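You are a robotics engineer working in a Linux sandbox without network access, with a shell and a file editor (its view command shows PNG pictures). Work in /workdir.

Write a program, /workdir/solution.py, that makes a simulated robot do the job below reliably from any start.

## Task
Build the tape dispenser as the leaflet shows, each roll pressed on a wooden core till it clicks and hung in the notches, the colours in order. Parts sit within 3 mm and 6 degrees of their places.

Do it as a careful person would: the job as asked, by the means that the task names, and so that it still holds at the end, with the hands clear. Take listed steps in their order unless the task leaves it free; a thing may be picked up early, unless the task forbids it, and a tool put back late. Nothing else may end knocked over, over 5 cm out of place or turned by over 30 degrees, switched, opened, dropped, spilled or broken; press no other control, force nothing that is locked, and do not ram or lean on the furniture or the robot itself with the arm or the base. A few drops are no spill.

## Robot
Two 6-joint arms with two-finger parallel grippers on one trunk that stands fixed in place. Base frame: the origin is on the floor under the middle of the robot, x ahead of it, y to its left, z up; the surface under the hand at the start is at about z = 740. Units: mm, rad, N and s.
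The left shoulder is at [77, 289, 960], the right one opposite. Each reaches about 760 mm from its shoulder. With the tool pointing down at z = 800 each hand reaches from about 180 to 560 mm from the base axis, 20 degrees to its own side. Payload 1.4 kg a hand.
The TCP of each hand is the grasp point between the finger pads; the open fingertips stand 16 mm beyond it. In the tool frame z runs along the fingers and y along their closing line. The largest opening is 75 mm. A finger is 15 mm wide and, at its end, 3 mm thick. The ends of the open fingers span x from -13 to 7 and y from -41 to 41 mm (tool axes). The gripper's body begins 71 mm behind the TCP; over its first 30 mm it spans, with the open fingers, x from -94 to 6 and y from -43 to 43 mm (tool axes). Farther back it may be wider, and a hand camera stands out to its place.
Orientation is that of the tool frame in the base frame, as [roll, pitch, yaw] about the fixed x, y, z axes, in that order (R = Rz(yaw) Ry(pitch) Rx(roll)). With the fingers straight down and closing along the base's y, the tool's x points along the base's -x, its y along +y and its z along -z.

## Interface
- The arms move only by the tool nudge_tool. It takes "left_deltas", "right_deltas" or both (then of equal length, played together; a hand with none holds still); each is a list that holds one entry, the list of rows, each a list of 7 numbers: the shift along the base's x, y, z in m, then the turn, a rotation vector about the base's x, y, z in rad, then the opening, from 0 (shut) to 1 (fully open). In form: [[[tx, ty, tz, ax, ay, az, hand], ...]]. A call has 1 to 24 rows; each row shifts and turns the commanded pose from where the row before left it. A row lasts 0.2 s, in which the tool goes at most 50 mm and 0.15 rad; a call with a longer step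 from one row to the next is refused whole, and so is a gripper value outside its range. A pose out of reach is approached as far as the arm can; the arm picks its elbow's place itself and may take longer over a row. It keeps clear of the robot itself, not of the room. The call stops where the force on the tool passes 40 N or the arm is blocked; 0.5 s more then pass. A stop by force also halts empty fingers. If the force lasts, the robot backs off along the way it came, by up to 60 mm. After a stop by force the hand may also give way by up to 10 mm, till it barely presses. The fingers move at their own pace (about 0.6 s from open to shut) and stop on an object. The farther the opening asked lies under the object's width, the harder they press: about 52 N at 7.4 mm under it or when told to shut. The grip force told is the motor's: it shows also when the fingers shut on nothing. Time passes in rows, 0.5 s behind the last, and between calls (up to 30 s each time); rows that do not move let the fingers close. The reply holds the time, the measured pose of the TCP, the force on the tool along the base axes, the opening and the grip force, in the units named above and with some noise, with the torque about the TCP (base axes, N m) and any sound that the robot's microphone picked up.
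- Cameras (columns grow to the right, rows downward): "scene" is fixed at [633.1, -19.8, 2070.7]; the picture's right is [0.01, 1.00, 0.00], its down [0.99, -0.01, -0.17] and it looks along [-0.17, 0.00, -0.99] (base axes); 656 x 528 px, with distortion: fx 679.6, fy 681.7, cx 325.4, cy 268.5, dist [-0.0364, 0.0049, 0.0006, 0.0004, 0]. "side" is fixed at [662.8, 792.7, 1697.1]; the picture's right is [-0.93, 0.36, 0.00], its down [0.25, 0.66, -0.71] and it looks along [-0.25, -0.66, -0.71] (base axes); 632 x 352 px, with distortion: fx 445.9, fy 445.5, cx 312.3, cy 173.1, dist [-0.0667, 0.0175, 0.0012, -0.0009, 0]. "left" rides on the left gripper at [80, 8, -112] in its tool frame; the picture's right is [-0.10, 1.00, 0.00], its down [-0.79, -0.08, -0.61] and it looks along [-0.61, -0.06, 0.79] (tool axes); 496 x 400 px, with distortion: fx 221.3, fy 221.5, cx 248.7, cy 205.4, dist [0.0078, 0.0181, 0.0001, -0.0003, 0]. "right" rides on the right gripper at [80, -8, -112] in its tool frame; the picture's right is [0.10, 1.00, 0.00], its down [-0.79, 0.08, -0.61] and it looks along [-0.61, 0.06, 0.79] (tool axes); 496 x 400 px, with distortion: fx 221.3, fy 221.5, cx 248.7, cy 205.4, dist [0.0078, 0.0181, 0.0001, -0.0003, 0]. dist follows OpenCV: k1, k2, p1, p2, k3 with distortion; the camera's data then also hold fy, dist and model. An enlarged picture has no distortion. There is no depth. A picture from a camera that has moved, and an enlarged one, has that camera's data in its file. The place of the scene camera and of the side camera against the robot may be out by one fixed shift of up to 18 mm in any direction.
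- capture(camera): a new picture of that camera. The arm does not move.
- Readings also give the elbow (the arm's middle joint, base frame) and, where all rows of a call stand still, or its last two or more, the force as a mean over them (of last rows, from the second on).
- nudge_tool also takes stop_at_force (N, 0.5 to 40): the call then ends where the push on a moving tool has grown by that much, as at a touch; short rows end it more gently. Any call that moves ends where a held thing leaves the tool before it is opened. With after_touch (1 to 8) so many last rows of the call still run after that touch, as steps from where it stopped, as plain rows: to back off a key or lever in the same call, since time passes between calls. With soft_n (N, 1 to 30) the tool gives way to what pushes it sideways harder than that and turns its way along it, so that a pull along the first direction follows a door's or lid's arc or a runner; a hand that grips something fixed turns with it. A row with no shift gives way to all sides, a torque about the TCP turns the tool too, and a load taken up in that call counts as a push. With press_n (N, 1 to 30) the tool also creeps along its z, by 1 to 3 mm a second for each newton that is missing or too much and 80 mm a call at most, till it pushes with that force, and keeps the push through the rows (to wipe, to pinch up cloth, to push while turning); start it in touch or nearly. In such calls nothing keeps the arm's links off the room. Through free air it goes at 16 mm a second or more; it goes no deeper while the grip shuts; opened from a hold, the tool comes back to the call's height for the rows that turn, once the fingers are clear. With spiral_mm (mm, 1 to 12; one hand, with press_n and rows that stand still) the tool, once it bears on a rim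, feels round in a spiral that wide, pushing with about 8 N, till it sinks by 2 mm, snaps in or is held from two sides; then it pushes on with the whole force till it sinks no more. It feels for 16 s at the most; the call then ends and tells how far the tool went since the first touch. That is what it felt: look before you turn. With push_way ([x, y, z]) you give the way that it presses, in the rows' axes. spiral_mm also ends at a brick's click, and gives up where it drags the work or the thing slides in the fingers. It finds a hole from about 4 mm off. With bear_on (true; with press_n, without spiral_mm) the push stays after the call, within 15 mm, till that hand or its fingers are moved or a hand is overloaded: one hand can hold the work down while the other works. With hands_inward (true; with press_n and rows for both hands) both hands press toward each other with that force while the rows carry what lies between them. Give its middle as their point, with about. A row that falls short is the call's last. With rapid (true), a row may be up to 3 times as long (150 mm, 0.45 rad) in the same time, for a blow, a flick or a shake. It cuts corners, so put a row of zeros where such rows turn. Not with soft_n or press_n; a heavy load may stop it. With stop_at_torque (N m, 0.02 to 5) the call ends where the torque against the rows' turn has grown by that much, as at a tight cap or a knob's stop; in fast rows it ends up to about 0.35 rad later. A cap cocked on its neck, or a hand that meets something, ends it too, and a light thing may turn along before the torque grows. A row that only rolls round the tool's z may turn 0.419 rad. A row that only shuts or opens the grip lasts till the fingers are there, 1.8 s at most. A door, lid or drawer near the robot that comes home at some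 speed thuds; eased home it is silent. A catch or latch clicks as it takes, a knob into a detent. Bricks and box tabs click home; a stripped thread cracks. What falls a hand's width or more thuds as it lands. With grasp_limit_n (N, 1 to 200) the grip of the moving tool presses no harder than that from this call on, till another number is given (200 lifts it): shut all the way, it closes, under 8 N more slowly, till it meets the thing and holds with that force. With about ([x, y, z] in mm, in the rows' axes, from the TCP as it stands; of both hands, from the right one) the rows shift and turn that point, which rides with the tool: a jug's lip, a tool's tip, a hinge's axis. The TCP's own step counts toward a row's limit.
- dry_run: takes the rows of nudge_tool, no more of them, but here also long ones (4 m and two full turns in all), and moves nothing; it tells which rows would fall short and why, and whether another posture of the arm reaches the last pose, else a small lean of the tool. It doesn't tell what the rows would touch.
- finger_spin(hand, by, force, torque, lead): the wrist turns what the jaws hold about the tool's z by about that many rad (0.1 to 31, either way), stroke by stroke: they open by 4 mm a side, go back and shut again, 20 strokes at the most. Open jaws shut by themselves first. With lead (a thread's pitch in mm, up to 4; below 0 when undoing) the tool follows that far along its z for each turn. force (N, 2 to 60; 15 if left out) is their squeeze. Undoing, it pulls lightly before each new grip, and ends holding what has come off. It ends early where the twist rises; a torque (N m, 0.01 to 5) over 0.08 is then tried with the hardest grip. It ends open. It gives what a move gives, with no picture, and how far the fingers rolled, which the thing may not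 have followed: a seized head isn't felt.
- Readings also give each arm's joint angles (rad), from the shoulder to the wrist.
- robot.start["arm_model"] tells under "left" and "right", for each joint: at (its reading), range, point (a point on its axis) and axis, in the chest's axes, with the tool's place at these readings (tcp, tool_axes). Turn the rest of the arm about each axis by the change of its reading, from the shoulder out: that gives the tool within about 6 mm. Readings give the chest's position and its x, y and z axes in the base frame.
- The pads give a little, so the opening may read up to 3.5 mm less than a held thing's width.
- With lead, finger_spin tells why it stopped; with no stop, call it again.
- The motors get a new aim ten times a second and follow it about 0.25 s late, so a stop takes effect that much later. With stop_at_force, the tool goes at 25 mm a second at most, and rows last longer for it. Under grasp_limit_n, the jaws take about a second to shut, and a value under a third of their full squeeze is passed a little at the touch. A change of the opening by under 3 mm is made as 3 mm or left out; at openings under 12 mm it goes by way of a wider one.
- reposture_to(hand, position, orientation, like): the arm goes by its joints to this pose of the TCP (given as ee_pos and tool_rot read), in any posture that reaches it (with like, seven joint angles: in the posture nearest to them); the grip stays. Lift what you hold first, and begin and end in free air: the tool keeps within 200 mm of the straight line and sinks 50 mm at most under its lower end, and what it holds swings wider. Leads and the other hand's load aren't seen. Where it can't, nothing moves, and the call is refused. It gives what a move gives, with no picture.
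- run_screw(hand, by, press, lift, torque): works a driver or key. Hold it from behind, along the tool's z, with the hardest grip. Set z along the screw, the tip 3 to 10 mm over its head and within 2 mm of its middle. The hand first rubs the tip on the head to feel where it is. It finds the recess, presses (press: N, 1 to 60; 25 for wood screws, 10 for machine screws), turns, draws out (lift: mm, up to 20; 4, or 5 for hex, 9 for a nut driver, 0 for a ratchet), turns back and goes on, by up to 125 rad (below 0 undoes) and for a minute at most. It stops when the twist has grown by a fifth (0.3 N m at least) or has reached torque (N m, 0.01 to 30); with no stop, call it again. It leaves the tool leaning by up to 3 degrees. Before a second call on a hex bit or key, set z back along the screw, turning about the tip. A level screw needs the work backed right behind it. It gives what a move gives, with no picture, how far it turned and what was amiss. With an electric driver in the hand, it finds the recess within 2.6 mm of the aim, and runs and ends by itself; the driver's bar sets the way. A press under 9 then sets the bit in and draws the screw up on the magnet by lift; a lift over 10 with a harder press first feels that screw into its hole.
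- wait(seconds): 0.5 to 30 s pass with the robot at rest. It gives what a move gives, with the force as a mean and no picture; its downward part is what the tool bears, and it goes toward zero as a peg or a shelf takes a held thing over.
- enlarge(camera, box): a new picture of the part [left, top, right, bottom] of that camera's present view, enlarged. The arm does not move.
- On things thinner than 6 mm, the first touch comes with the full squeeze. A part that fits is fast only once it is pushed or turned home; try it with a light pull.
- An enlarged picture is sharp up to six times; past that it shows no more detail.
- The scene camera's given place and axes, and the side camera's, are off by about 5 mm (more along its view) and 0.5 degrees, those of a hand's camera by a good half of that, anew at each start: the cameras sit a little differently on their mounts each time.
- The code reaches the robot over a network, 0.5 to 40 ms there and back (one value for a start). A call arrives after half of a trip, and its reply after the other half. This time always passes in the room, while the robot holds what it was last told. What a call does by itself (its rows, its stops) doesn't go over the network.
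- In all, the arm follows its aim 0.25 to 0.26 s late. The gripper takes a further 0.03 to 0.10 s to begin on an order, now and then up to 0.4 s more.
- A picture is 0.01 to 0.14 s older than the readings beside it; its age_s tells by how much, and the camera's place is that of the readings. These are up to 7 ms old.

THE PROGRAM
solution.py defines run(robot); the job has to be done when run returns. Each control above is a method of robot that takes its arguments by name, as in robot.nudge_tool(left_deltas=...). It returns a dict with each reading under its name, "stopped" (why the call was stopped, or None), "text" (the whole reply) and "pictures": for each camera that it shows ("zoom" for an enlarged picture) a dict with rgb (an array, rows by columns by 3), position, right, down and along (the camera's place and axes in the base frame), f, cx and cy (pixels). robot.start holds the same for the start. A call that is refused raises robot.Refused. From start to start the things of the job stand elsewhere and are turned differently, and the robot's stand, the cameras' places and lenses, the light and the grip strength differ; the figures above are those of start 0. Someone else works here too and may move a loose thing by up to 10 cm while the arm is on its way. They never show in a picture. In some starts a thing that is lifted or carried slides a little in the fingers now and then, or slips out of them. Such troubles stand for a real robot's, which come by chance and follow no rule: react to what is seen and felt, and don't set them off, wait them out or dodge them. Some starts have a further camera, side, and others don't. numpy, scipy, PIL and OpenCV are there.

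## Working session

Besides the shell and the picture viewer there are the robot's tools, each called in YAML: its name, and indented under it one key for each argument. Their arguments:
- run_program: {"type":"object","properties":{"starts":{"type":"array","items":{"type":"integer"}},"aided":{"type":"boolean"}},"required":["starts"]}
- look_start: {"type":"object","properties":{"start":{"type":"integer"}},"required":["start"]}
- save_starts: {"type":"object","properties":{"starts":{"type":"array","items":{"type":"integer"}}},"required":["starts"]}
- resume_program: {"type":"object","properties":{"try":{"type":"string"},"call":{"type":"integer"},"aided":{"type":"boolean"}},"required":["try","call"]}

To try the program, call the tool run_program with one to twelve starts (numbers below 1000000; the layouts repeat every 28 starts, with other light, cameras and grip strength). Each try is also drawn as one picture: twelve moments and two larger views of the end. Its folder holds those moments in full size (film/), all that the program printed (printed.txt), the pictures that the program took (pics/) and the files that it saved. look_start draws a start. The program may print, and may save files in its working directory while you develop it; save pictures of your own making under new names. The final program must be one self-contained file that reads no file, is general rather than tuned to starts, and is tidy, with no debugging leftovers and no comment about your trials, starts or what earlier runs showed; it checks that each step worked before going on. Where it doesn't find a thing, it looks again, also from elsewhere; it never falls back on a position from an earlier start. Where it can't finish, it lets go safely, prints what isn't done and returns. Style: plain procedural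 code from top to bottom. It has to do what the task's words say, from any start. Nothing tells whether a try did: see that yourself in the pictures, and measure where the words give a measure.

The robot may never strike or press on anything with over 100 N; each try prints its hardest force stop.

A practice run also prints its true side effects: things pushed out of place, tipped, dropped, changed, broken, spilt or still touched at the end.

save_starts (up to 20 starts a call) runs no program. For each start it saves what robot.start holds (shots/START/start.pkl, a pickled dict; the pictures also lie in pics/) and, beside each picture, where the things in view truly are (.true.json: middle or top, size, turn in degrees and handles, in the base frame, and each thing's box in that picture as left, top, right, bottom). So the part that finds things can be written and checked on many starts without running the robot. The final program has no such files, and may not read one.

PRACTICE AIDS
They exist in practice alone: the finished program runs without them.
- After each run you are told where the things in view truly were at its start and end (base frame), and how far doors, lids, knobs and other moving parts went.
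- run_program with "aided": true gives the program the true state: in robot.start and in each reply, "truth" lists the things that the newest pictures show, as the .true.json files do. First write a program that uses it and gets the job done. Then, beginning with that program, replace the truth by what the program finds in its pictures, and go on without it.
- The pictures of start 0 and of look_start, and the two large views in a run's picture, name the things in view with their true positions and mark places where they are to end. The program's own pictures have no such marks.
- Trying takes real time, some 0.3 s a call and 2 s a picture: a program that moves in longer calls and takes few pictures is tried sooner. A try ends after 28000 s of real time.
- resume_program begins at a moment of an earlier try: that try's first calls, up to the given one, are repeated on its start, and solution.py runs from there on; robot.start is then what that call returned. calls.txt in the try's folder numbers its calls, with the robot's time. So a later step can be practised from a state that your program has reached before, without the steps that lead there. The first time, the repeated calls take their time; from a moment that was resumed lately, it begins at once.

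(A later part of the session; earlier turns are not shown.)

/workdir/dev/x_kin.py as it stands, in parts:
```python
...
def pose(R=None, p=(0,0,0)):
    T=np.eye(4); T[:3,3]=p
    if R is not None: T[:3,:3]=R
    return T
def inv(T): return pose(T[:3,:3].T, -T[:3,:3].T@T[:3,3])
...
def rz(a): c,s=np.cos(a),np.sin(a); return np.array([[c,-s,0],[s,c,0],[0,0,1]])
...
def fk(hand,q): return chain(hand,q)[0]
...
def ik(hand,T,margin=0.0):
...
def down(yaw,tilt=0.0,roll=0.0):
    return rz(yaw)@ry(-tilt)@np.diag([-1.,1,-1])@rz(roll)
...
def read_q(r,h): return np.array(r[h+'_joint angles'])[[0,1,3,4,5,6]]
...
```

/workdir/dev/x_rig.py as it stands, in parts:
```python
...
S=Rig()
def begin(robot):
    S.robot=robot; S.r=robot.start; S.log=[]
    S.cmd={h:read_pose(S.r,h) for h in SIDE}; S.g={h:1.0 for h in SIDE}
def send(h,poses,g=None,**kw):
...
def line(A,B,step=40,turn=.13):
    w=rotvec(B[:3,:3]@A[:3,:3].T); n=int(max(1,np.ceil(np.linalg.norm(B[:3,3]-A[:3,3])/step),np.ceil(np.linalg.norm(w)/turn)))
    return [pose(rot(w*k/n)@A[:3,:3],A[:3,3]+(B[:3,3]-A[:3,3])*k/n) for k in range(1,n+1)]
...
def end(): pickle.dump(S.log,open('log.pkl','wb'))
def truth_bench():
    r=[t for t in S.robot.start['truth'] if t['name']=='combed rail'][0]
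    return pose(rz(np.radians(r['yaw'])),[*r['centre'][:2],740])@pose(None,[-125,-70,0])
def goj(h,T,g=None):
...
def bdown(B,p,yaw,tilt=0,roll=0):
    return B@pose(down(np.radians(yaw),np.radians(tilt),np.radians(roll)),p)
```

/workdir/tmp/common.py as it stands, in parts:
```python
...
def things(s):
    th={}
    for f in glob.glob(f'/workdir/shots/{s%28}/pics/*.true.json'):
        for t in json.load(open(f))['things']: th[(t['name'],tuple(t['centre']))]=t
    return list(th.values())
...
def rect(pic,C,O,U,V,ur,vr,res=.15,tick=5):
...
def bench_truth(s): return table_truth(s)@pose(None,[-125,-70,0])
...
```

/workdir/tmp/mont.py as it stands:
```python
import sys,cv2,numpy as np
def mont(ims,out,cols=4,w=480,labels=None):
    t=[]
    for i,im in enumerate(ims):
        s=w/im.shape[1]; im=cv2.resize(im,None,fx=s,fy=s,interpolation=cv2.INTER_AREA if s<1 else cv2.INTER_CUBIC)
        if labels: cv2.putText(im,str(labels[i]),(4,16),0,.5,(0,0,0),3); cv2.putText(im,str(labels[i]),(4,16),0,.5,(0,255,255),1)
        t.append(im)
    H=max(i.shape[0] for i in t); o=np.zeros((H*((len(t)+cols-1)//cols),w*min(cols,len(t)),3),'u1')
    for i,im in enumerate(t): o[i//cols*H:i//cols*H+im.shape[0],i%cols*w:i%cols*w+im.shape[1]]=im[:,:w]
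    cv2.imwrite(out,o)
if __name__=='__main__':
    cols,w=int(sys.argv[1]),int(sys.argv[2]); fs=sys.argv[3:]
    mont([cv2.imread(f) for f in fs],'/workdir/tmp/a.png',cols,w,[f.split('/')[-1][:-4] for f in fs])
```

View /workdir/tmp/a.png

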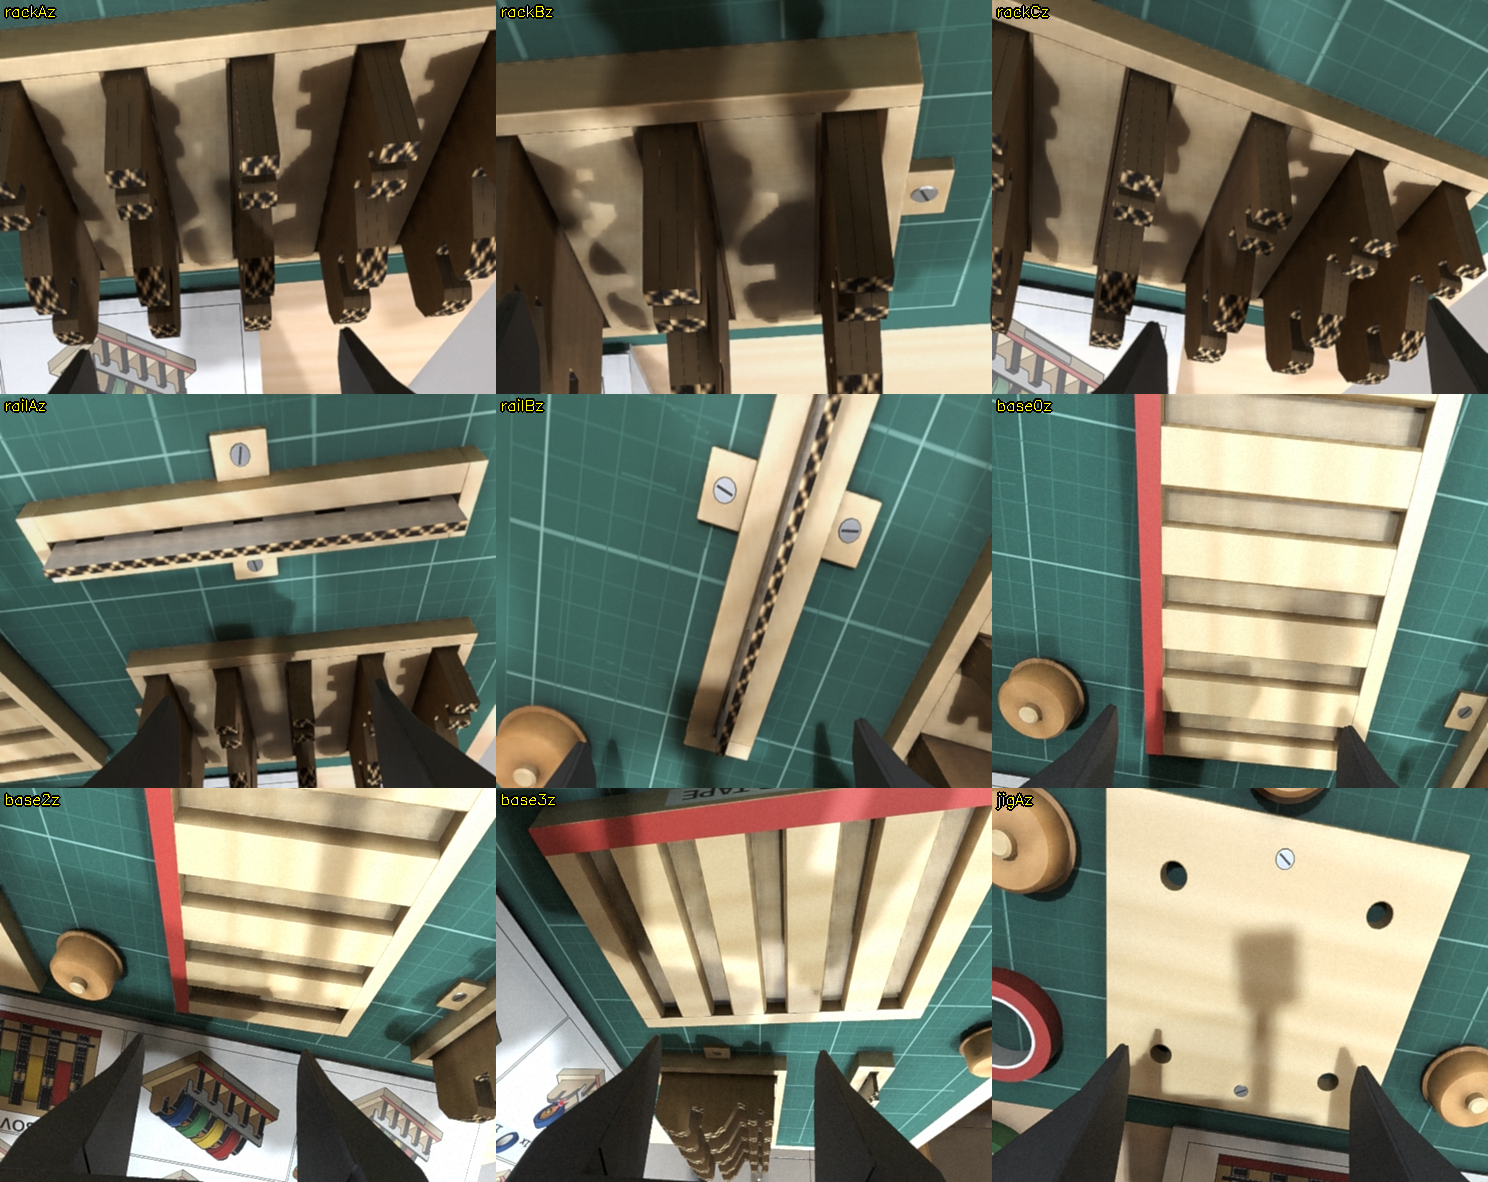

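```bash
cd /workdir; cat > tmp/t.py <<'E'
exec(open('tmp/common.py').read());exec(open('dev/x_mat.py').read())
V=pickle.load(open('tmp/V.pkl','rb'));B=bench_truth(26)
for t in things(26):
    print(t['name'],(inv(B)@[*t['centre'],1])[:3],t['yaw']+135,t['size'])
t=[t for t in things(26) if 'base' in t['name']][0]
F=inv(B)@pose(rz(np.radians(t['yaw'])),t['centre'])
ims=[rect(V[k][0],V[k][1],[*F[:2,3],16],F[:3,0],F[:3,1],(-82,82),(-58,58),.2) for k in('base0z','base3z','base0','base2z')]
mont(ims,'tmp/a.png',2,820)
E
python tmp/t.py
```

```text
dispenser base [301.07 144.25   8.  ] 95.0 [150.0, 101.0, 16.0]
notched cheek [ 38.03 179.6   32.  ] 0.0 [10.0, 84.0, 53.0]
notched cheek [ 73.38 179.6   32.  ] 0.0 [10.0, 84.0, 53.0]
notched cheek [110.15 179.6   32.  ] 0.0 [10.0, 84.0, 53.0]
notched cheek [145.51 179.6   32.  ] 0.0 [10.0, 84.0, 53.0]
notched cheek [182.28 179.6   32.  ] 0.0 [10.0, 84.0, 53.0]
combed rail [125.  70.  17.] 0.0 [142.0, 3.0, 22.0]
wooden core [225.41   6.36  14.  ] 5.0 [35.0, 35.0, 28.0]
wooden core [586.74 141.42  14.  ] 239.0 [35.0, 35.0, 28.0]
wooden core [395.82 206.47  14.  ] -13.0 [35.0, 35.0, 28.0]
wooden core [499.77  98.28  14.  ] 293.0 [35.0, 35.0, 28.0]
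red tape roll [604.42 217.08   7.  ] 13.0 [48.0, 48.0, 15.0]
yellow tape roll [430.47  72.83   7.  ] 3.0 [48.0, 48.0, 15.0]
green tape roll [623.51 301.22   7.  ] -32.0 [48.0, 48.0, 15.0]
blue tape roll [413.5    3.53   7.  ] 12.0 [48.0, 48.0, 15.0]
leaflet [315.21 354.96 133.  ] 0.0 [420.0, 193.0, 265.0]
```

View /workdir/tmp/a.png

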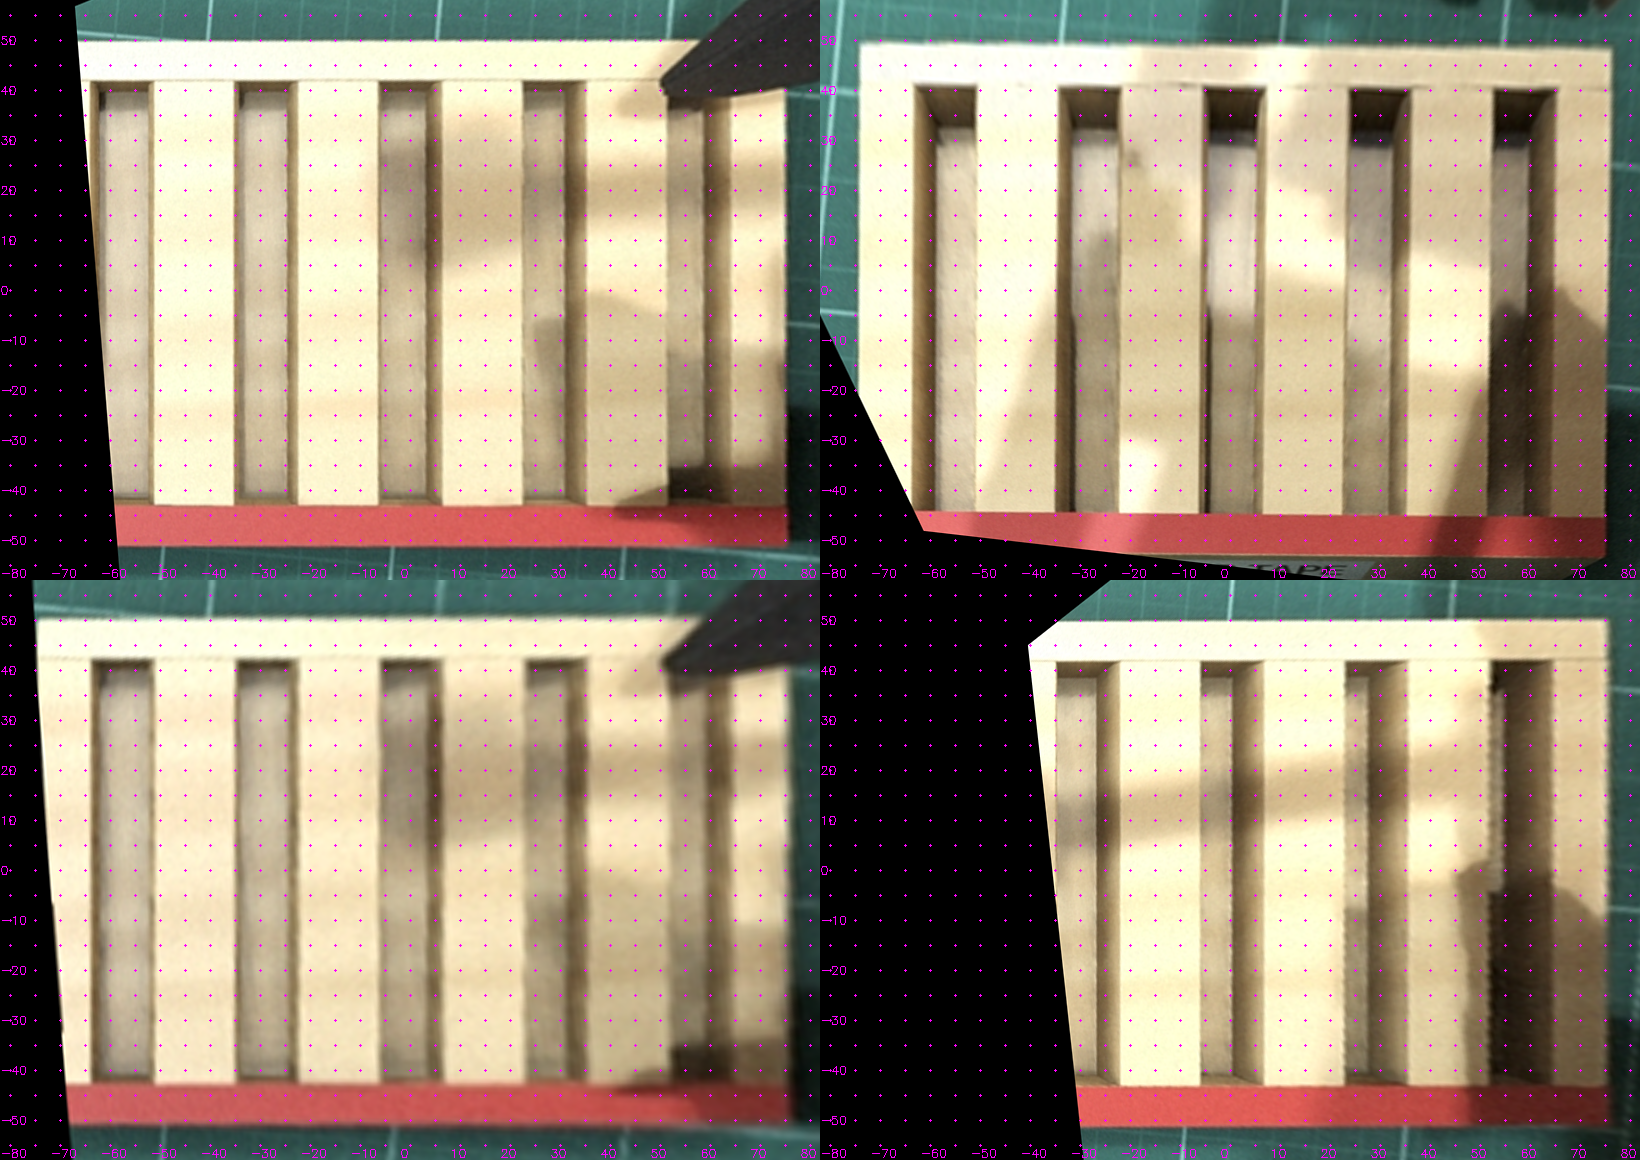

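```bash
cd /workdir
cat > dev/e5.py <<'E'
def run(robot):
    begin(robot); B=truth_bench()
    goj('right',pose(down(-.3),[260,-300,1050]))
    h='left'
    T=bdown(B,(250,60,110),90,15); goj(h,T); q0=ik(h,T)
    def mark(t): S.log.append(('mark',t))
    mark('zero')
    for k in range(6): send(h,[T])
    mark('tiny')
    for k in range(12): send(h,[pose(None,[0,0,.02*(k%2)])@T])
    mark('tiny6')
    for k in range(12): send(h,[pose(None,[0,0,.02*(j%2)])@T for j in range(6)])
    mark('j1')
    for k in range(12): send(h,[fk(h,q0+[.003*(k%2),0,0,0,0,0])])
    mark('j1big')
    for k in range(12): send(h,[fk(h,q0+[.03*(k%2),0,0,0,0,0])])
    mark('updown1')
    for k in range(16): send(h,[pose(None,[0,0,20*(k%2)])@T])
    mark('updown10')
    for k in range(16): send(h,line(S.cmd[h],pose(None,[0,0,20*(k%2)])@T,2))
    mark('updown10+3')
    for k in range(16): P=line(S.cmd[h],pose(None,[0,0,20*(k%2)])@T,2); send(h,P+[P[-1]]*5)
    mark('updownstop')
    for k in range(16): send(h,line(S.cmd[h],pose(None,[0,0,20*(k%2)])@T,2),stop_at_force=30)
    mark('ramp')
    for k in range(40): send(h,[pose(None,[0,0,20-k*.5])@T])
    end()
E
cat dev/x_kin.py dev/x_rig.py dev/e5.py > solution.py
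```

```text
(no output)
```

run_program:
  starts: [25]
  aided: true

```text
start 25: the program ran to its end; ended at 232 s after 159 calls; force stops 0; side effects: none; picture: runs/010_start25/film.png
truly, at the start (base frame, mm): dispenser base middle [511.0, -83.0, 748.0], turned -138.0 degrees; notched cheek middle [694.0, 107.0, 772.0], turned -135.0 degrees; notched cheek middle [669.0, 82.0, 772.0], turned -135.0 degrees; notched cheek middle [643.0, 57.0, 772.0], turned -135.0 degrees; notched cheek middle [618.0, 31.0, 772.0], turned -135.0 degrees; notched cheek middle [593.0, 6.0, 772.0], turned -135.0 degrees; combed rail middle [555.0, 124.0, 757.0], turned -135.0 degrees; wooden core middle [347.0, 19.0, 754.0], turned -179.0 degrees; wooden core middle [327.0, -88.0, 754.0], turned -92.0 degrees; wooden core middle [425.0, -394.0, 754.0], turned 117.0 degrees; wooden core middle [353.0, -433.0, 754.0], turned -93.0 degrees; red tape roll middle [346.0, -333.0, 747.0], turned -55.0 degrees; yellow tape roll middle [437.0, 69.0, 747.0], turned 76.0 degrees; green tape roll middle [234.0, -268.0, 747.0], turned -40.0 degrees; blue tape roll middle [262.0, -160.0, 747.0], turned -128.0 degrees; pink paper block middle [232.0, -404.0, 755.0], turned -136.0 degrees
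truly, at the end (base frame, mm): dispenser base middle [511.0, -83.0, 748.0], turned -138.0 degrees; notched cheek middle [694.0, 107.0, 772.0], turned -135.0 degrees; notched cheek middle [669.0, 82.0, 772.0], turned -135.0 degrees; notched cheek middle [643.0, 57.0, 772.0], turned -135.0 degrees; notched cheek middle [618.0, 31.0, 772.0], turned -135.0 degrees; notched cheek middle [593.0, 6.0, 772.0], turned -135.0 degrees; combed rail middle [555.0, 124.0, 757.0], turned -135.0 degrees; wooden core middle [347.0, 19.0, 754.0], turned -179.0 degrees; wooden core middle [327.0, -88.0, 754.0], turned -92.0 degrees; wooden core middle [425.0, -394.0, 754.0], turned 117.0 degrees; wooden core middle [353.0, -433.0, 754.0], turned -93.0 degrees; red tape roll middle [346.0, -333.0, 747.0], turned -55.0 degrees; yellow tape roll middle [437.0, 69.0, 747.0], turned 76.0 degrees; green tape roll middle [234.0, -268.0, 747.0], turned -40.0 degrees; blue tape roll middle [262.0, -160.0, 747.0], turned -128.0 degrees; leaflet middle [623.0, -213.0, 873.0], turned -135.0 degrees
```

```bash
cd /workdir; cat > tmp/t.py <<'E'
exec(open('tmp/common.py').read())
for s in range(28):
    B=bench_truth(s)
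    for t in things(s):
        if not any(k in t['name'] for k in('base','cheek','rail','core','roll','leaflet')): print(s,t['name'],(inv(B)@[*t['centre'],1])[:3],t['size'])
L=pickle.load(open('runs/010_start25/log.pkl','rb'));h='left'
np.set_printoptions(precision=1,suppress=True,linewidth=200,formatter={'float':lambda x:'%5.1f'%x})
n=0
for e in L:
    if e[0]=='mark': print(e[1]); n=0; continue
    if e[1]!=h: continue
    n+=1
    if n>12 and n%2: continue
    r=e[3];print('  ',(read_q(r,h)-ik(h,e[2]))*1e3,np.array(r[h+'_ee_pos'])-e[2][:3,3],np.array(r[h+'_contact_force']))
E
python tmp/t.py
```

```text
2 pink paper block [726.75 214.96  15.  ] [56.0, 78.0, 3.0]
4 pink paper block [726.75 214.96  15.  ] [56.0, 78.0, 3.0]
6 front cover [809.  62.  15.] [56.0, 70.0, 2.0]
7 pink paper block [726.75 214.96  15.  ] [56.0, 78.0, 3.0]
8 pink paper block [726.75 214.96  15.  ] [56.0, 78.0, 3.0]
9 pink paper block [726.04 215.66  15.  ] [56.0, 78.0, 3.0]
10 orange paper block [890.  50.  15.] [56.0, 94.0, 3.0]
11 pink paper block [726.04 215.66  15.  ] [56.0, 78.0, 3.0]
12 front cover [809.  62.  15.] [56.0, 70.0, 2.0]
13 front cover [809.  62.  15.] [56.0, 70.0, 2.0]
14 pink paper block [726.75 214.96  15.  ] [56.0, 78.0, 3.0]
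16 pink paper block [727. 215.  15.] [56.0, 78.0, 3.0]
18 pink paper block [726.04 214.25  15.  ] [56.0, 78.0, 3.0]
19 pink paper block [726.75 214.96  15.  ] [56.0, 78.0, 3.0]
21 front cover [809.  62.  15.] [56.0, 70.0, 2.0]
24 pink paper block [726.75 214.96  15.  ] [56.0, 78.0, 3.0]
25 pink paper block [726.75 214.96  15.  ] [56.0, 78.0, 3.0]
27 pink paper block [727. 215.  15.] [56.0, 78.0, 3.0]
   [ -0.9 -13.3  13.5   4.4   2.1  -9.6] [ -2.5   3.4   2.6] [ -3.9   2.1  -0.7]
zero
   [ -0.9 -13.3  13.5   4.4   2.1  -9.6] [ -2.5   3.4   2.6] [ -4.3   2.7  -0.6]
   [ -0.9 -13.3  13.5   4.4   2.1  -9.6] [ -2.5   3.4   2.6] [ -4.0   2.1   0.3]
   [ -0.9 -13.3  13.5   4.4   2.1  -9.6] [ -2.4   3.3   2.6] [ -3.8   3.1  -0.5]
   [ -0.9 -13.3  13.5   4.4   2.1  -9.6] [ -2.4   3.3   2.6] [ -4.8   3.2  -0.7]
   [ -0.9 -13.3  13.5   4.4   2.1  -9.6] [ -2.4   3.3   2.6] [ -3.8   1.9  -0.1]
   [ -0.9 -13.3  13.5   4.4   2.1  -9.6] [ -2.3   3.3   2.6] [ -3.8   1.9  -0.7]
tiny
   [ -0.9 -13.3  13.5   4.4   2.1  -9.6] [ -2.3   3.2   2.6] [ -4.3   3.1  -0.2]
   [ -0.9 -13.3  13.5   4.3   2.1  -9.6] [ -2.3   3.2   2.6] [ -3.4   1.6   1.1]
   [ -0.9 -13.3  13.5   4.4   2.1  -9.6] [ -2.2   3.2   2.6] [ -4.3   3.0  -0.3]
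   [ -0.9 -13.3  13.5   4.3   2.1  -9.6] [ -2.2   3.2   2.7] [ -3.5   2.4  -0.5]
   [ -0.9 -13.3  13.5   4.4   2.1  -9.6] [ -2.2   3.2   2.7] [ -3.5   1.7   0.2]
   [ -0.9 -13.3  13.5   4.3   2.1  -9.6] [ -2.2   3.1   2.7] [ -3.8   2.3  -0.7]
   [ -0.9 -13.3  12.5   4.4   2.1  -9.6] [ -2.1   3.1   2.7] [ -3.5   1.6   0.7]
   [ -0.9 -13.3  12.5   4.3   2.1  -9.6] [ -2.1   3.1   2.7] [ -3.1   2.6   0.9]
   [ -0.9 -13.3  12.5   4.4   2.1  -9.6] [ -2.1   3.1   2.7] [ -3.7   1.6   0.0]
   [ -0.9 -13.3  12.5   4.3   2.1  -9.6] [ -2.1   3.1   2.7] [ -3.8   2.1   0.6]
   [ -0.9 -13.3  12.5   4.4   2.1  -9.6] [ -2.0   3.0   2.7] [ -3.0   2.2   0.1]
   [ -0.9 -13.3  12.5   4.3   2.1  -9.6] [ -2.0   3.0   2.7] [ -3.2   1.6   0.9]
tiny6
   [ -0.9 -13.3  12.5   4.3   2.1  -9.6] [ -2.0   3.0   2.7] [ -2.3   1.4   0.5]
   [ -0.9 -12.3  12.5   4.3   2.1  -9.6] [ -1.9   2.9   2.8] [ -3.5   2.7   0.0]
   [ -0.9 -12.3  12.5   4.3   2.1  -9.6] [ -1.9   2.9   2.8] [ -3.3   2.5  -0.2]
   [ -0.9 -12.3  12.5   4.3   2.1  -9.6] [ -1.8   2.8   2.7] [ -2.8   1.5   1.1]
   [ -0.9 -12.3  10.5   4.3   2.1  -9.6] [ -1.8   2.8   2.7] [ -2.4   2.4   0.6]
   [ -0.9 -12.3  10.5   4.3   2.1  -9.6] [ -1.7   2.8   2.7] [ -2.2   1.9   0.8]
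   [ -0.9 -12.3  10.5   4.3   2.1  -9.6] [ -1.7   2.7   2.7] [ -3.2   2.3   1.0]
   [ -0.9 -12.3  10.5   4.3   2.1  -9.6] [ -1.6   2.7   2.7] [ -3.1   2.1   1.3]
   [ -0.9 -12.3  10.5   4.3   2.1  -9.6] [ -1.6   2.6   2.7] [ -4.4   1.4   0.0]
   [ -0.9 -12.3  10.5   4.3   2.1  -9.6] [ -1.6   2.6   2.7] [ -2.6   1.9  -0.6]
   [ -0.9 -12.3  10.5   4.3   2.1  -9.6] [ -1.5   2.6   2.7] [ -1.4   1.1   0.0]
   [ -0.9 -12.3  10.5   4.3   2.1  -9.6] [ -1.5   2.5   2.7] [ -2.9   0.8  -0.6]
j1
   [ -0.9 -12.3  10.5   4.4   2.1  -9.6] [ -1.5   2.5   2.7] [ -2.1   0.8  -0.6]
   [ -2.9 -10.3   8.5   4.4   2.1  -8.6] [ -1.3   2.7   2.5] [ -4.5   1.8   0.0]
   [ -2.9 -10.3   8.5   4.4   1.1  -8.6] [ -1.1   2.5   2.4] [ -6.8   3.5   0.1]
   [ -2.9 -10.3   8.5   4.4   2.1  -6.6] [ -0.8   2.9   2.6] [ -3.3   2.7   0.6]
   [ -0.9 -10.3   8.5   4.4   2.1  -6.6] [ -1.2   2.1   2.6] [ -4.0   2.3  -0.4]
   [ -2.9 -10.3   8.5   4.4   2.1  -6.6] [ -0.8   2.8   2.6] [ -4.2   2.2   0.7]
   [ -0.9 -10.3   6.5   4.4   2.1  -6.6] [ -1.2   2.3   2.5] [ -4.1   2.7   0.0]
   [ -2.9 -10.3   6.5   4.4   2.1  -6.6] [ -0.9   2.7   2.5] [ -3.7   3.1   0.2]
   [ -0.9  -8.3   5.5   4.4   2.1  -6.6] [ -1.0   1.6   2.6] [ -4.6   3.2  -1.0]
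   [ -2.9  -8.3   5.5   4.4   2.1  -4.6] [ -0.5   2.3   2.6] [ -4.7   3.6  -0.2]
   [ -0.9  -8.3   5.5   4.4   2.1  -6.6] [ -0.9   1.7   2.7] [ -2.4   2.4   0.2]
   [ -2.9  -8.3   5.5   4.4   2.1  -4.6] [ -0.4   2.5   2.5] [ -7.1   5.6  -0.9]
j1big
   [ -0.9  -8.3   5.5   4.4   2.1  -4.6] [ -0.9   1.6   2.7] [ -2.2   2.2  -0.3]
   [ -2.9 -10.3   5.5   4.4   2.1  -2.6] [  0.1   2.9   2.8] [ -1.6   1.8  -0.4]
   [  6.1 -10.3   5.5   4.4   2.1  -1.6] [ -2.2  -1.0   2.8] [  0.0  -0.9  -1.0]
   [ -2.9  -8.3   5.5   4.4   2.1  -1.6] [  0.2   2.7   2.5] [ -5.6   3.4  -0.2]
   [  6.1  -8.3   5.5   4.4   2.1   0.4] [ -2.6  -1.3   2.8] [ -0.5  -0.3   0.9]
   [ -4.9  -8.3   5.5   4.4   2.1   0.4] [  0.4   3.6   2.7] [ -4.4   2.9  -0.5]
   [  6.1  -8.3   5.5   4.4   2.1   0.4] [ -2.5  -1.6   2.8] [ -1.8   0.3   0.5]
   [ -2.9  -8.3   5.5   4.4   2.1   0.4] [ -0.0   2.6   2.4] [ -4.8   4.2   0.0]
   [  7.1  -8.3   5.5   4.4   2.1   0.4] [ -2.7  -1.8   2.4] [ -3.2   1.4   0.6]
   [ -4.9  -8.3   5.5   4.4   2.1   2.4] [  0.3   2.7   2.6] [ -2.8   2.5   0.2]
   [  6.1  -8.3   5.5   4.4   2.1   0.4] [ -2.5  -1.5   2.4] [ -2.2   0.3   1.1]
   [ -4.9  -8.3   3.5   4.4   2.1   0.4] [  0.8   3.4   2.9] [ -3.5   3.8   0.0]
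updown1
   [  7.1  -8.3   5.5   4.4   2.1   0.4] [ -2.7  -1.9   2.8] [ -1.1   0.9   0.2]
   [  4.1   7.3  11.5  -3.3   2.1   0.4] [ -3.2   0.2  -5.9] [ -3.9   3.7  -1.3]
   [  4.1  -8.3 -10.5   4.4   2.1   0.4] [  1.9  -2.5   6.8] [  4.7  -4.5   1.2]
   [  4.1   7.3  14.5  -8.3   2.1   0.4] [ -2.8   0.6  -7.0] [ -4.4   2.8  -2.5]
   [  4.1  -8.3 -15.5   6.4   2.1   0.4] [  2.4  -3.3   7.7] [  0.4  -0.4   1.8]
   [  4.1   7.3   7.5  -5.3   2.1   0.4] [ -2.1  -0.1  -5.3] [ -5.2   3.3  -3.1]
   [  4.1  -8.3 -13.5   6.4   2.1   0.4] [  2.4  -3.0   7.5] [  2.2  -1.6   1.3]
   [  2.1   7.3  11.5  -6.3   2.1  -1.6] [ -2.5   0.3  -6.1] [ -2.6   1.4  -1.7]
   [  2.1  -8.3  -6.5   2.4   2.1   0.4] [  1.3  -2.0   5.4] [ -1.3   0.7   1.4]
   [  2.1   7.3  16.5  -8.3   2.1  -1.6] [ -2.5   1.0  -6.9] [ -3.4   2.0  -2.9]
   [  2.1  -8.3 -12.5   4.4   2.1   0.4] [  2.2  -2.6   7.0] [  3.6  -2.9   1.3]
   [  2.1   7.3  16.5  -8.3   2.1   0.4] [ -3.1   0.9  -7.3] [  1.4   0.2  -2.1]
   [  2.1   7.3   9.5  -6.3   2.1  -1.6] [ -1.7   0.4  -5.5] [ -3.3   2.6  -1.9]
   [  2.1   7.3  16.5  -6.3   2.1  -1.6] [ -3.3   1.3  -7.4] [ -3.4   1.6  -2.6]
updown10
   [  2.1  -8.3  -6.5   8.4   2.1   0.4] [  0.7  -1.3   5.8] [  0.6  -0.9   1.1]
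   [  4.1   7.3  12.5 -10.3   2.1   0.4] [ -2.2   0.0  -6.0] [ -2.7   0.6  -2.9]
   [  2.1  -8.3  -6.5   4.4   2.1   0.4] [  1.4  -1.3   6.0] [  4.0  -4.1   1.5]
   [  2.1   7.3  11.5  -8.3   2.1   0.4] [ -1.8   0.1  -5.7] [ -1.4   1.3  -1.2]
   [  2.1  -8.3  -5.5   4.4   2.1   0.4] [  1.0  -1.3   5.1] [  4.1  -3.5   1.3]
   [  0.1   7.3   9.5  -8.3   2.1  -1.6] [ -0.9   0.4  -5.2] [  0.1  -0.2  -1.0]
   [  2.1  -8.3  -5.5   6.4   2.1   0.4] [  0.9  -1.1   5.1] [  0.3  -0.1   1.7]
   [  0.1   7.3  11.5 -10.3   2.1  -1.6] [ -1.1   0.7  -5.7] [  0.9  -0.8  -0.6]
   [  0.1  -8.3  -6.5   8.4   2.1   0.4] [  0.7  -1.0   5.3] [  1.0  -0.9   2.1]
   [  0.1   7.3  12.5  -8.3   2.1   0.4] [ -1.9   1.0  -6.7] [ -1.6   1.2  -1.5]
   [  0.1  -8.3  -6.5   6.4   2.1   0.4] [  0.9  -0.8   5.6] [  1.3  -0.9   1.3]
   [  2.1   7.3  14.5 -10.3   2.1   0.4] [ -2.6   0.9  -6.6] [ -1.7   1.1  -2.0]
   [  0.1   7.3  14.5 -11.3   2.1  -1.6] [ -1.5   0.9  -7.0] [ -1.8   1.4  -0.6]
   [  0.1   7.3  11.5  -8.3   1.1  -1.6] [ -1.6   1.2  -6.1] [ -2.7   1.8  -1.4]
updown10+3
   [  0.1  -8.3  -8.5   8.4   2.1   0.4] [  1.3  -1.3   6.2] [  1.1  -0.5   0.3]
   [  0.1   7.3  11.5  -6.3   2.1  -1.6] [ -1.5   1.2  -5.8] [ -2.9   1.5  -0.9]
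   [  0.1  -8.3  -3.5   4.4   2.1   0.4] [  0.6  -0.8   4.9] [  0.4  -0.6   1.4]
   [  0.1   7.3  14.5 -10.3   1.1  -1.6] [ -1.9   1.2  -6.9] [ -1.8   1.7  -1.6]
   [  0.1  -8.3  -8.5   8.4   2.1   0.4] [  1.3  -1.0   5.8] [  0.7  -0.4   0.6]
   [  0.1   7.3   9.5 -10.3   1.1  -1.6] [ -0.6   0.7  -5.6] [ -2.1   0.3  -0.7]
   [  0.1  -8.3 -10.5   9.4   1.1   0.4] [  1.4  -0.9   6.4] [  0.5  -1.3   0.4]
   [  0.1   7.3  11.5 -10.3   1.1  -1.6] [ -1.3   1.0  -6.2] [ -2.4   0.8  -2.0]
   [  0.1  -8.3  -8.5   8.4   1.1   0.4] [  1.0  -1.2   5.8] [  1.2   0.2   1.6]
   [  0.1   7.3   7.5  -6.3   1.1  -1.6] [ -1.3   0.7  -5.2] [ -1.0   1.6  -1.1]
   [  0.1  -8.3  -5.5   6.4   1.1   0.4] [  0.8  -0.6   5.4] [  0.4   0.5   1.6]
   [  0.1   7.3   9.5  -6.3   1.1  -1.6] [ -1.3   1.0  -5.5] [ -0.7   1.7  -1.3]
   [  0.1   7.3  12.5  -6.3   1.1  -1.6] [ -2.1   1.3  -6.5] [ -0.6   1.5  -2.0]
   [  0.1   7.3  11.5  -8.3   1.1  -1.6] [ -1.4   1.3  -6.1] [ -1.5   0.3  -1.5]
updownstop
   [  0.1  -8.3  -6.5   8.4   1.1   0.4] [  1.0  -0.4   5.5] [  1.5   0.0   1.6]
   [ -0.9   7.3  12.5 -10.3   1.1  -1.6] [ -1.3   1.4  -6.3] [ -2.2   1.0  -1.1]
   [  0.1  -8.3  -6.5   4.4   1.1   0.4] [  1.2  -0.5   5.3] [  1.2  -1.7   0.9]
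   [  2.1   7.3  12.5  -8.3   1.1   0.4] [ -2.2   0.7  -6.4] [ -5.2   2.3  -1.7]
   [  0.1  -8.3  -8.5   8.4   1.1   0.4] [  1.5  -1.1   5.9] [  1.7  -1.1   1.9]
   [  0.1   7.3  14.5 -10.3   1.1  -1.6] [ -1.7   1.6  -6.9] [ -2.0   0.4  -1.6]
   [  0.1  -8.3 -10.5   8.4   1.1   0.4] [  1.7  -1.2   6.2] [  0.8   0.1   1.8]
   [  0.1   7.3  11.5  -6.3   1.1  -1.6] [ -1.6   1.2  -6.3] [  1.5   0.1  -1.2]
   [  0.1  -8.3 -10.5   9.4   1.1  -1.6] [  1.5  -0.8   6.2] [  0.5  -0.4   1.6]
   [  0.1   7.3   7.5  -5.3   1.1  -1.6] [ -1.3   0.9  -5.0] [ -2.3   0.6  -1.3]
   [ -0.9  -6.3  -6.5   6.4   1.1  -1.6] [  1.6  -0.3   5.4] [  0.2   0.3   2.9]
   [ -0.9   7.3  11.5  -8.3   1.1  -1.6] [ -1.0   1.1  -6.1] [ -4.7   3.2  -1.9]
   [  0.1   7.3  11.5  -8.3   1.1  -1.6] [ -1.1   1.1  -6.0] [ -1.6   0.6  -1.6]
   [  0.1   7.3  12.5 -10.3   1.1  -1.6] [ -1.1   1.1  -6.3] [ -1.6   1.4  -0.8]
ramp
   [ -0.9   7.3  11.5 -10.3   1.1  -1.6] [ -1.1   1.1  -6.2] [ -2.0   2.0  -2.2]
   [ -0.9   7.0  10.1  -8.5   1.1  -1.6] [ -1.0   1.1  -5.6] [ -2.2   1.1  -2.7]
   [  0.1   6.7   8.6  -6.8   1.1  -1.6] [ -1.0   1.1  -5.1] [ -2.2   1.0  -0.3]
   [  0.1   6.3   7.2  -5.0   1.1  -1.6] [ -0.9   1.0  -4.5] [ -1.0   1.0  -1.4]
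   [  0.1   6.0   5.8  -3.2   1.1  -1.6] [ -0.9   1.0  -4.1] [ -1.4   0.1  -1.1]
   [  0.1   5.7   4.4  -1.5   1.1  -1.6] [ -0.9   1.0  -3.5] [ -1.4   0.1  -0.5]
   [  0.1   5.3   2.9   0.3   1.1  -1.6] [ -0.9   1.0  -3.0] [ -1.1   0.4  -0.9]
   [  0.1   5.0   1.5   2.0   1.1  -1.6] [ -0.9   1.0  -2.5] [ -0.5   1.1  -1.1]
   [  0.1   4.6   0.1   3.8   1.1  -1.6] [ -0.8   1.0  -2.0] [ -1.1   1.0  -0.4]
   [  0.1   4.3  -1.3   5.5   1.1  -1.6] [ -0.8   0.9  -1.5] [ -0.7   0.3  -1.0]
   [  0.1   3.9  -2.6   6.2   1.1  -1.6] [ -0.6   0.8  -1.0] [  0.2  -0.2   0.5]
   [  0.1   3.6  -4.0   8.0   1.1  -1.6] [ -0.6   0.8  -0.5] [  0.0  -0.7   0.1]
   [  0.1   2.8  -6.8   7.4   1.1  -1.6] [ -0.1   0.1   0.4] [  2.4  -1.4   1.0]
   [  0.1   2.1  -6.5   5.9   1.1  -1.6] [  0.7   0.1   0.8] [  2.0  -1.4   2.0]
   [ -0.9   1.4  -7.2   7.4   1.1  -1.6] [  1.0   0.0   1.5] [  2.0  -1.4   0.5]
   [ -0.9   0.6  -9.9   7.8   1.1  -1.6] [  1.3  -0.1   2.2] [  2.4  -2.0   0.8]
   [  0.1  -0.2  -9.5   7.2   1.1  -1.6] [  0.8  -0.2   2.4] [  1.2  -1.5   1.2]
   [  0.1  -1.0  -6.1   7.7   1.1  -1.6] [  0.3  -0.1   2.4] [  1.6  -1.0   1.7]
   [  0.1  -1.8  -8.7   9.1   1.1  -1.6] [  0.7  -0.2   3.2] [  1.4   0.3   1.2]
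   [  0.1  -2.6  -6.3   7.5   1.1  -1.6] [  0.6  -0.4   2.8] [  2.8  -0.6   0.9]
   [  0.1  -3.5  -8.9   6.9   1.1  -1.6] [  1.1  -0.4   3.6] [  0.5  -0.3   1.3]
   [  0.1  -4.3  -8.4   5.3   1.1  -1.6] [  1.3  -0.7   4.1] [  1.2  -0.2   1.3]
   [ -0.9  -5.2  -6.9   6.6   1.1  -1.6] [  1.4  -0.3   4.2] [  1.2  -1.1   1.3]
   [  0.1  -6.1  -9.4   8.0   1.1  -1.6] [  1.5  -0.8   5.1] [  1.7   0.3   1.4]
   [ -0.9  -7.0  -8.9   8.4   1.1  -1.6] [  1.6  -0.4   5.1] [  0.8  -0.8   1.0]
   [  0.1  -7.9 -11.3   7.7   1.1  -1.6] [  1.7  -0.9   6.0] [  1.1  -0.2   1.0]
```

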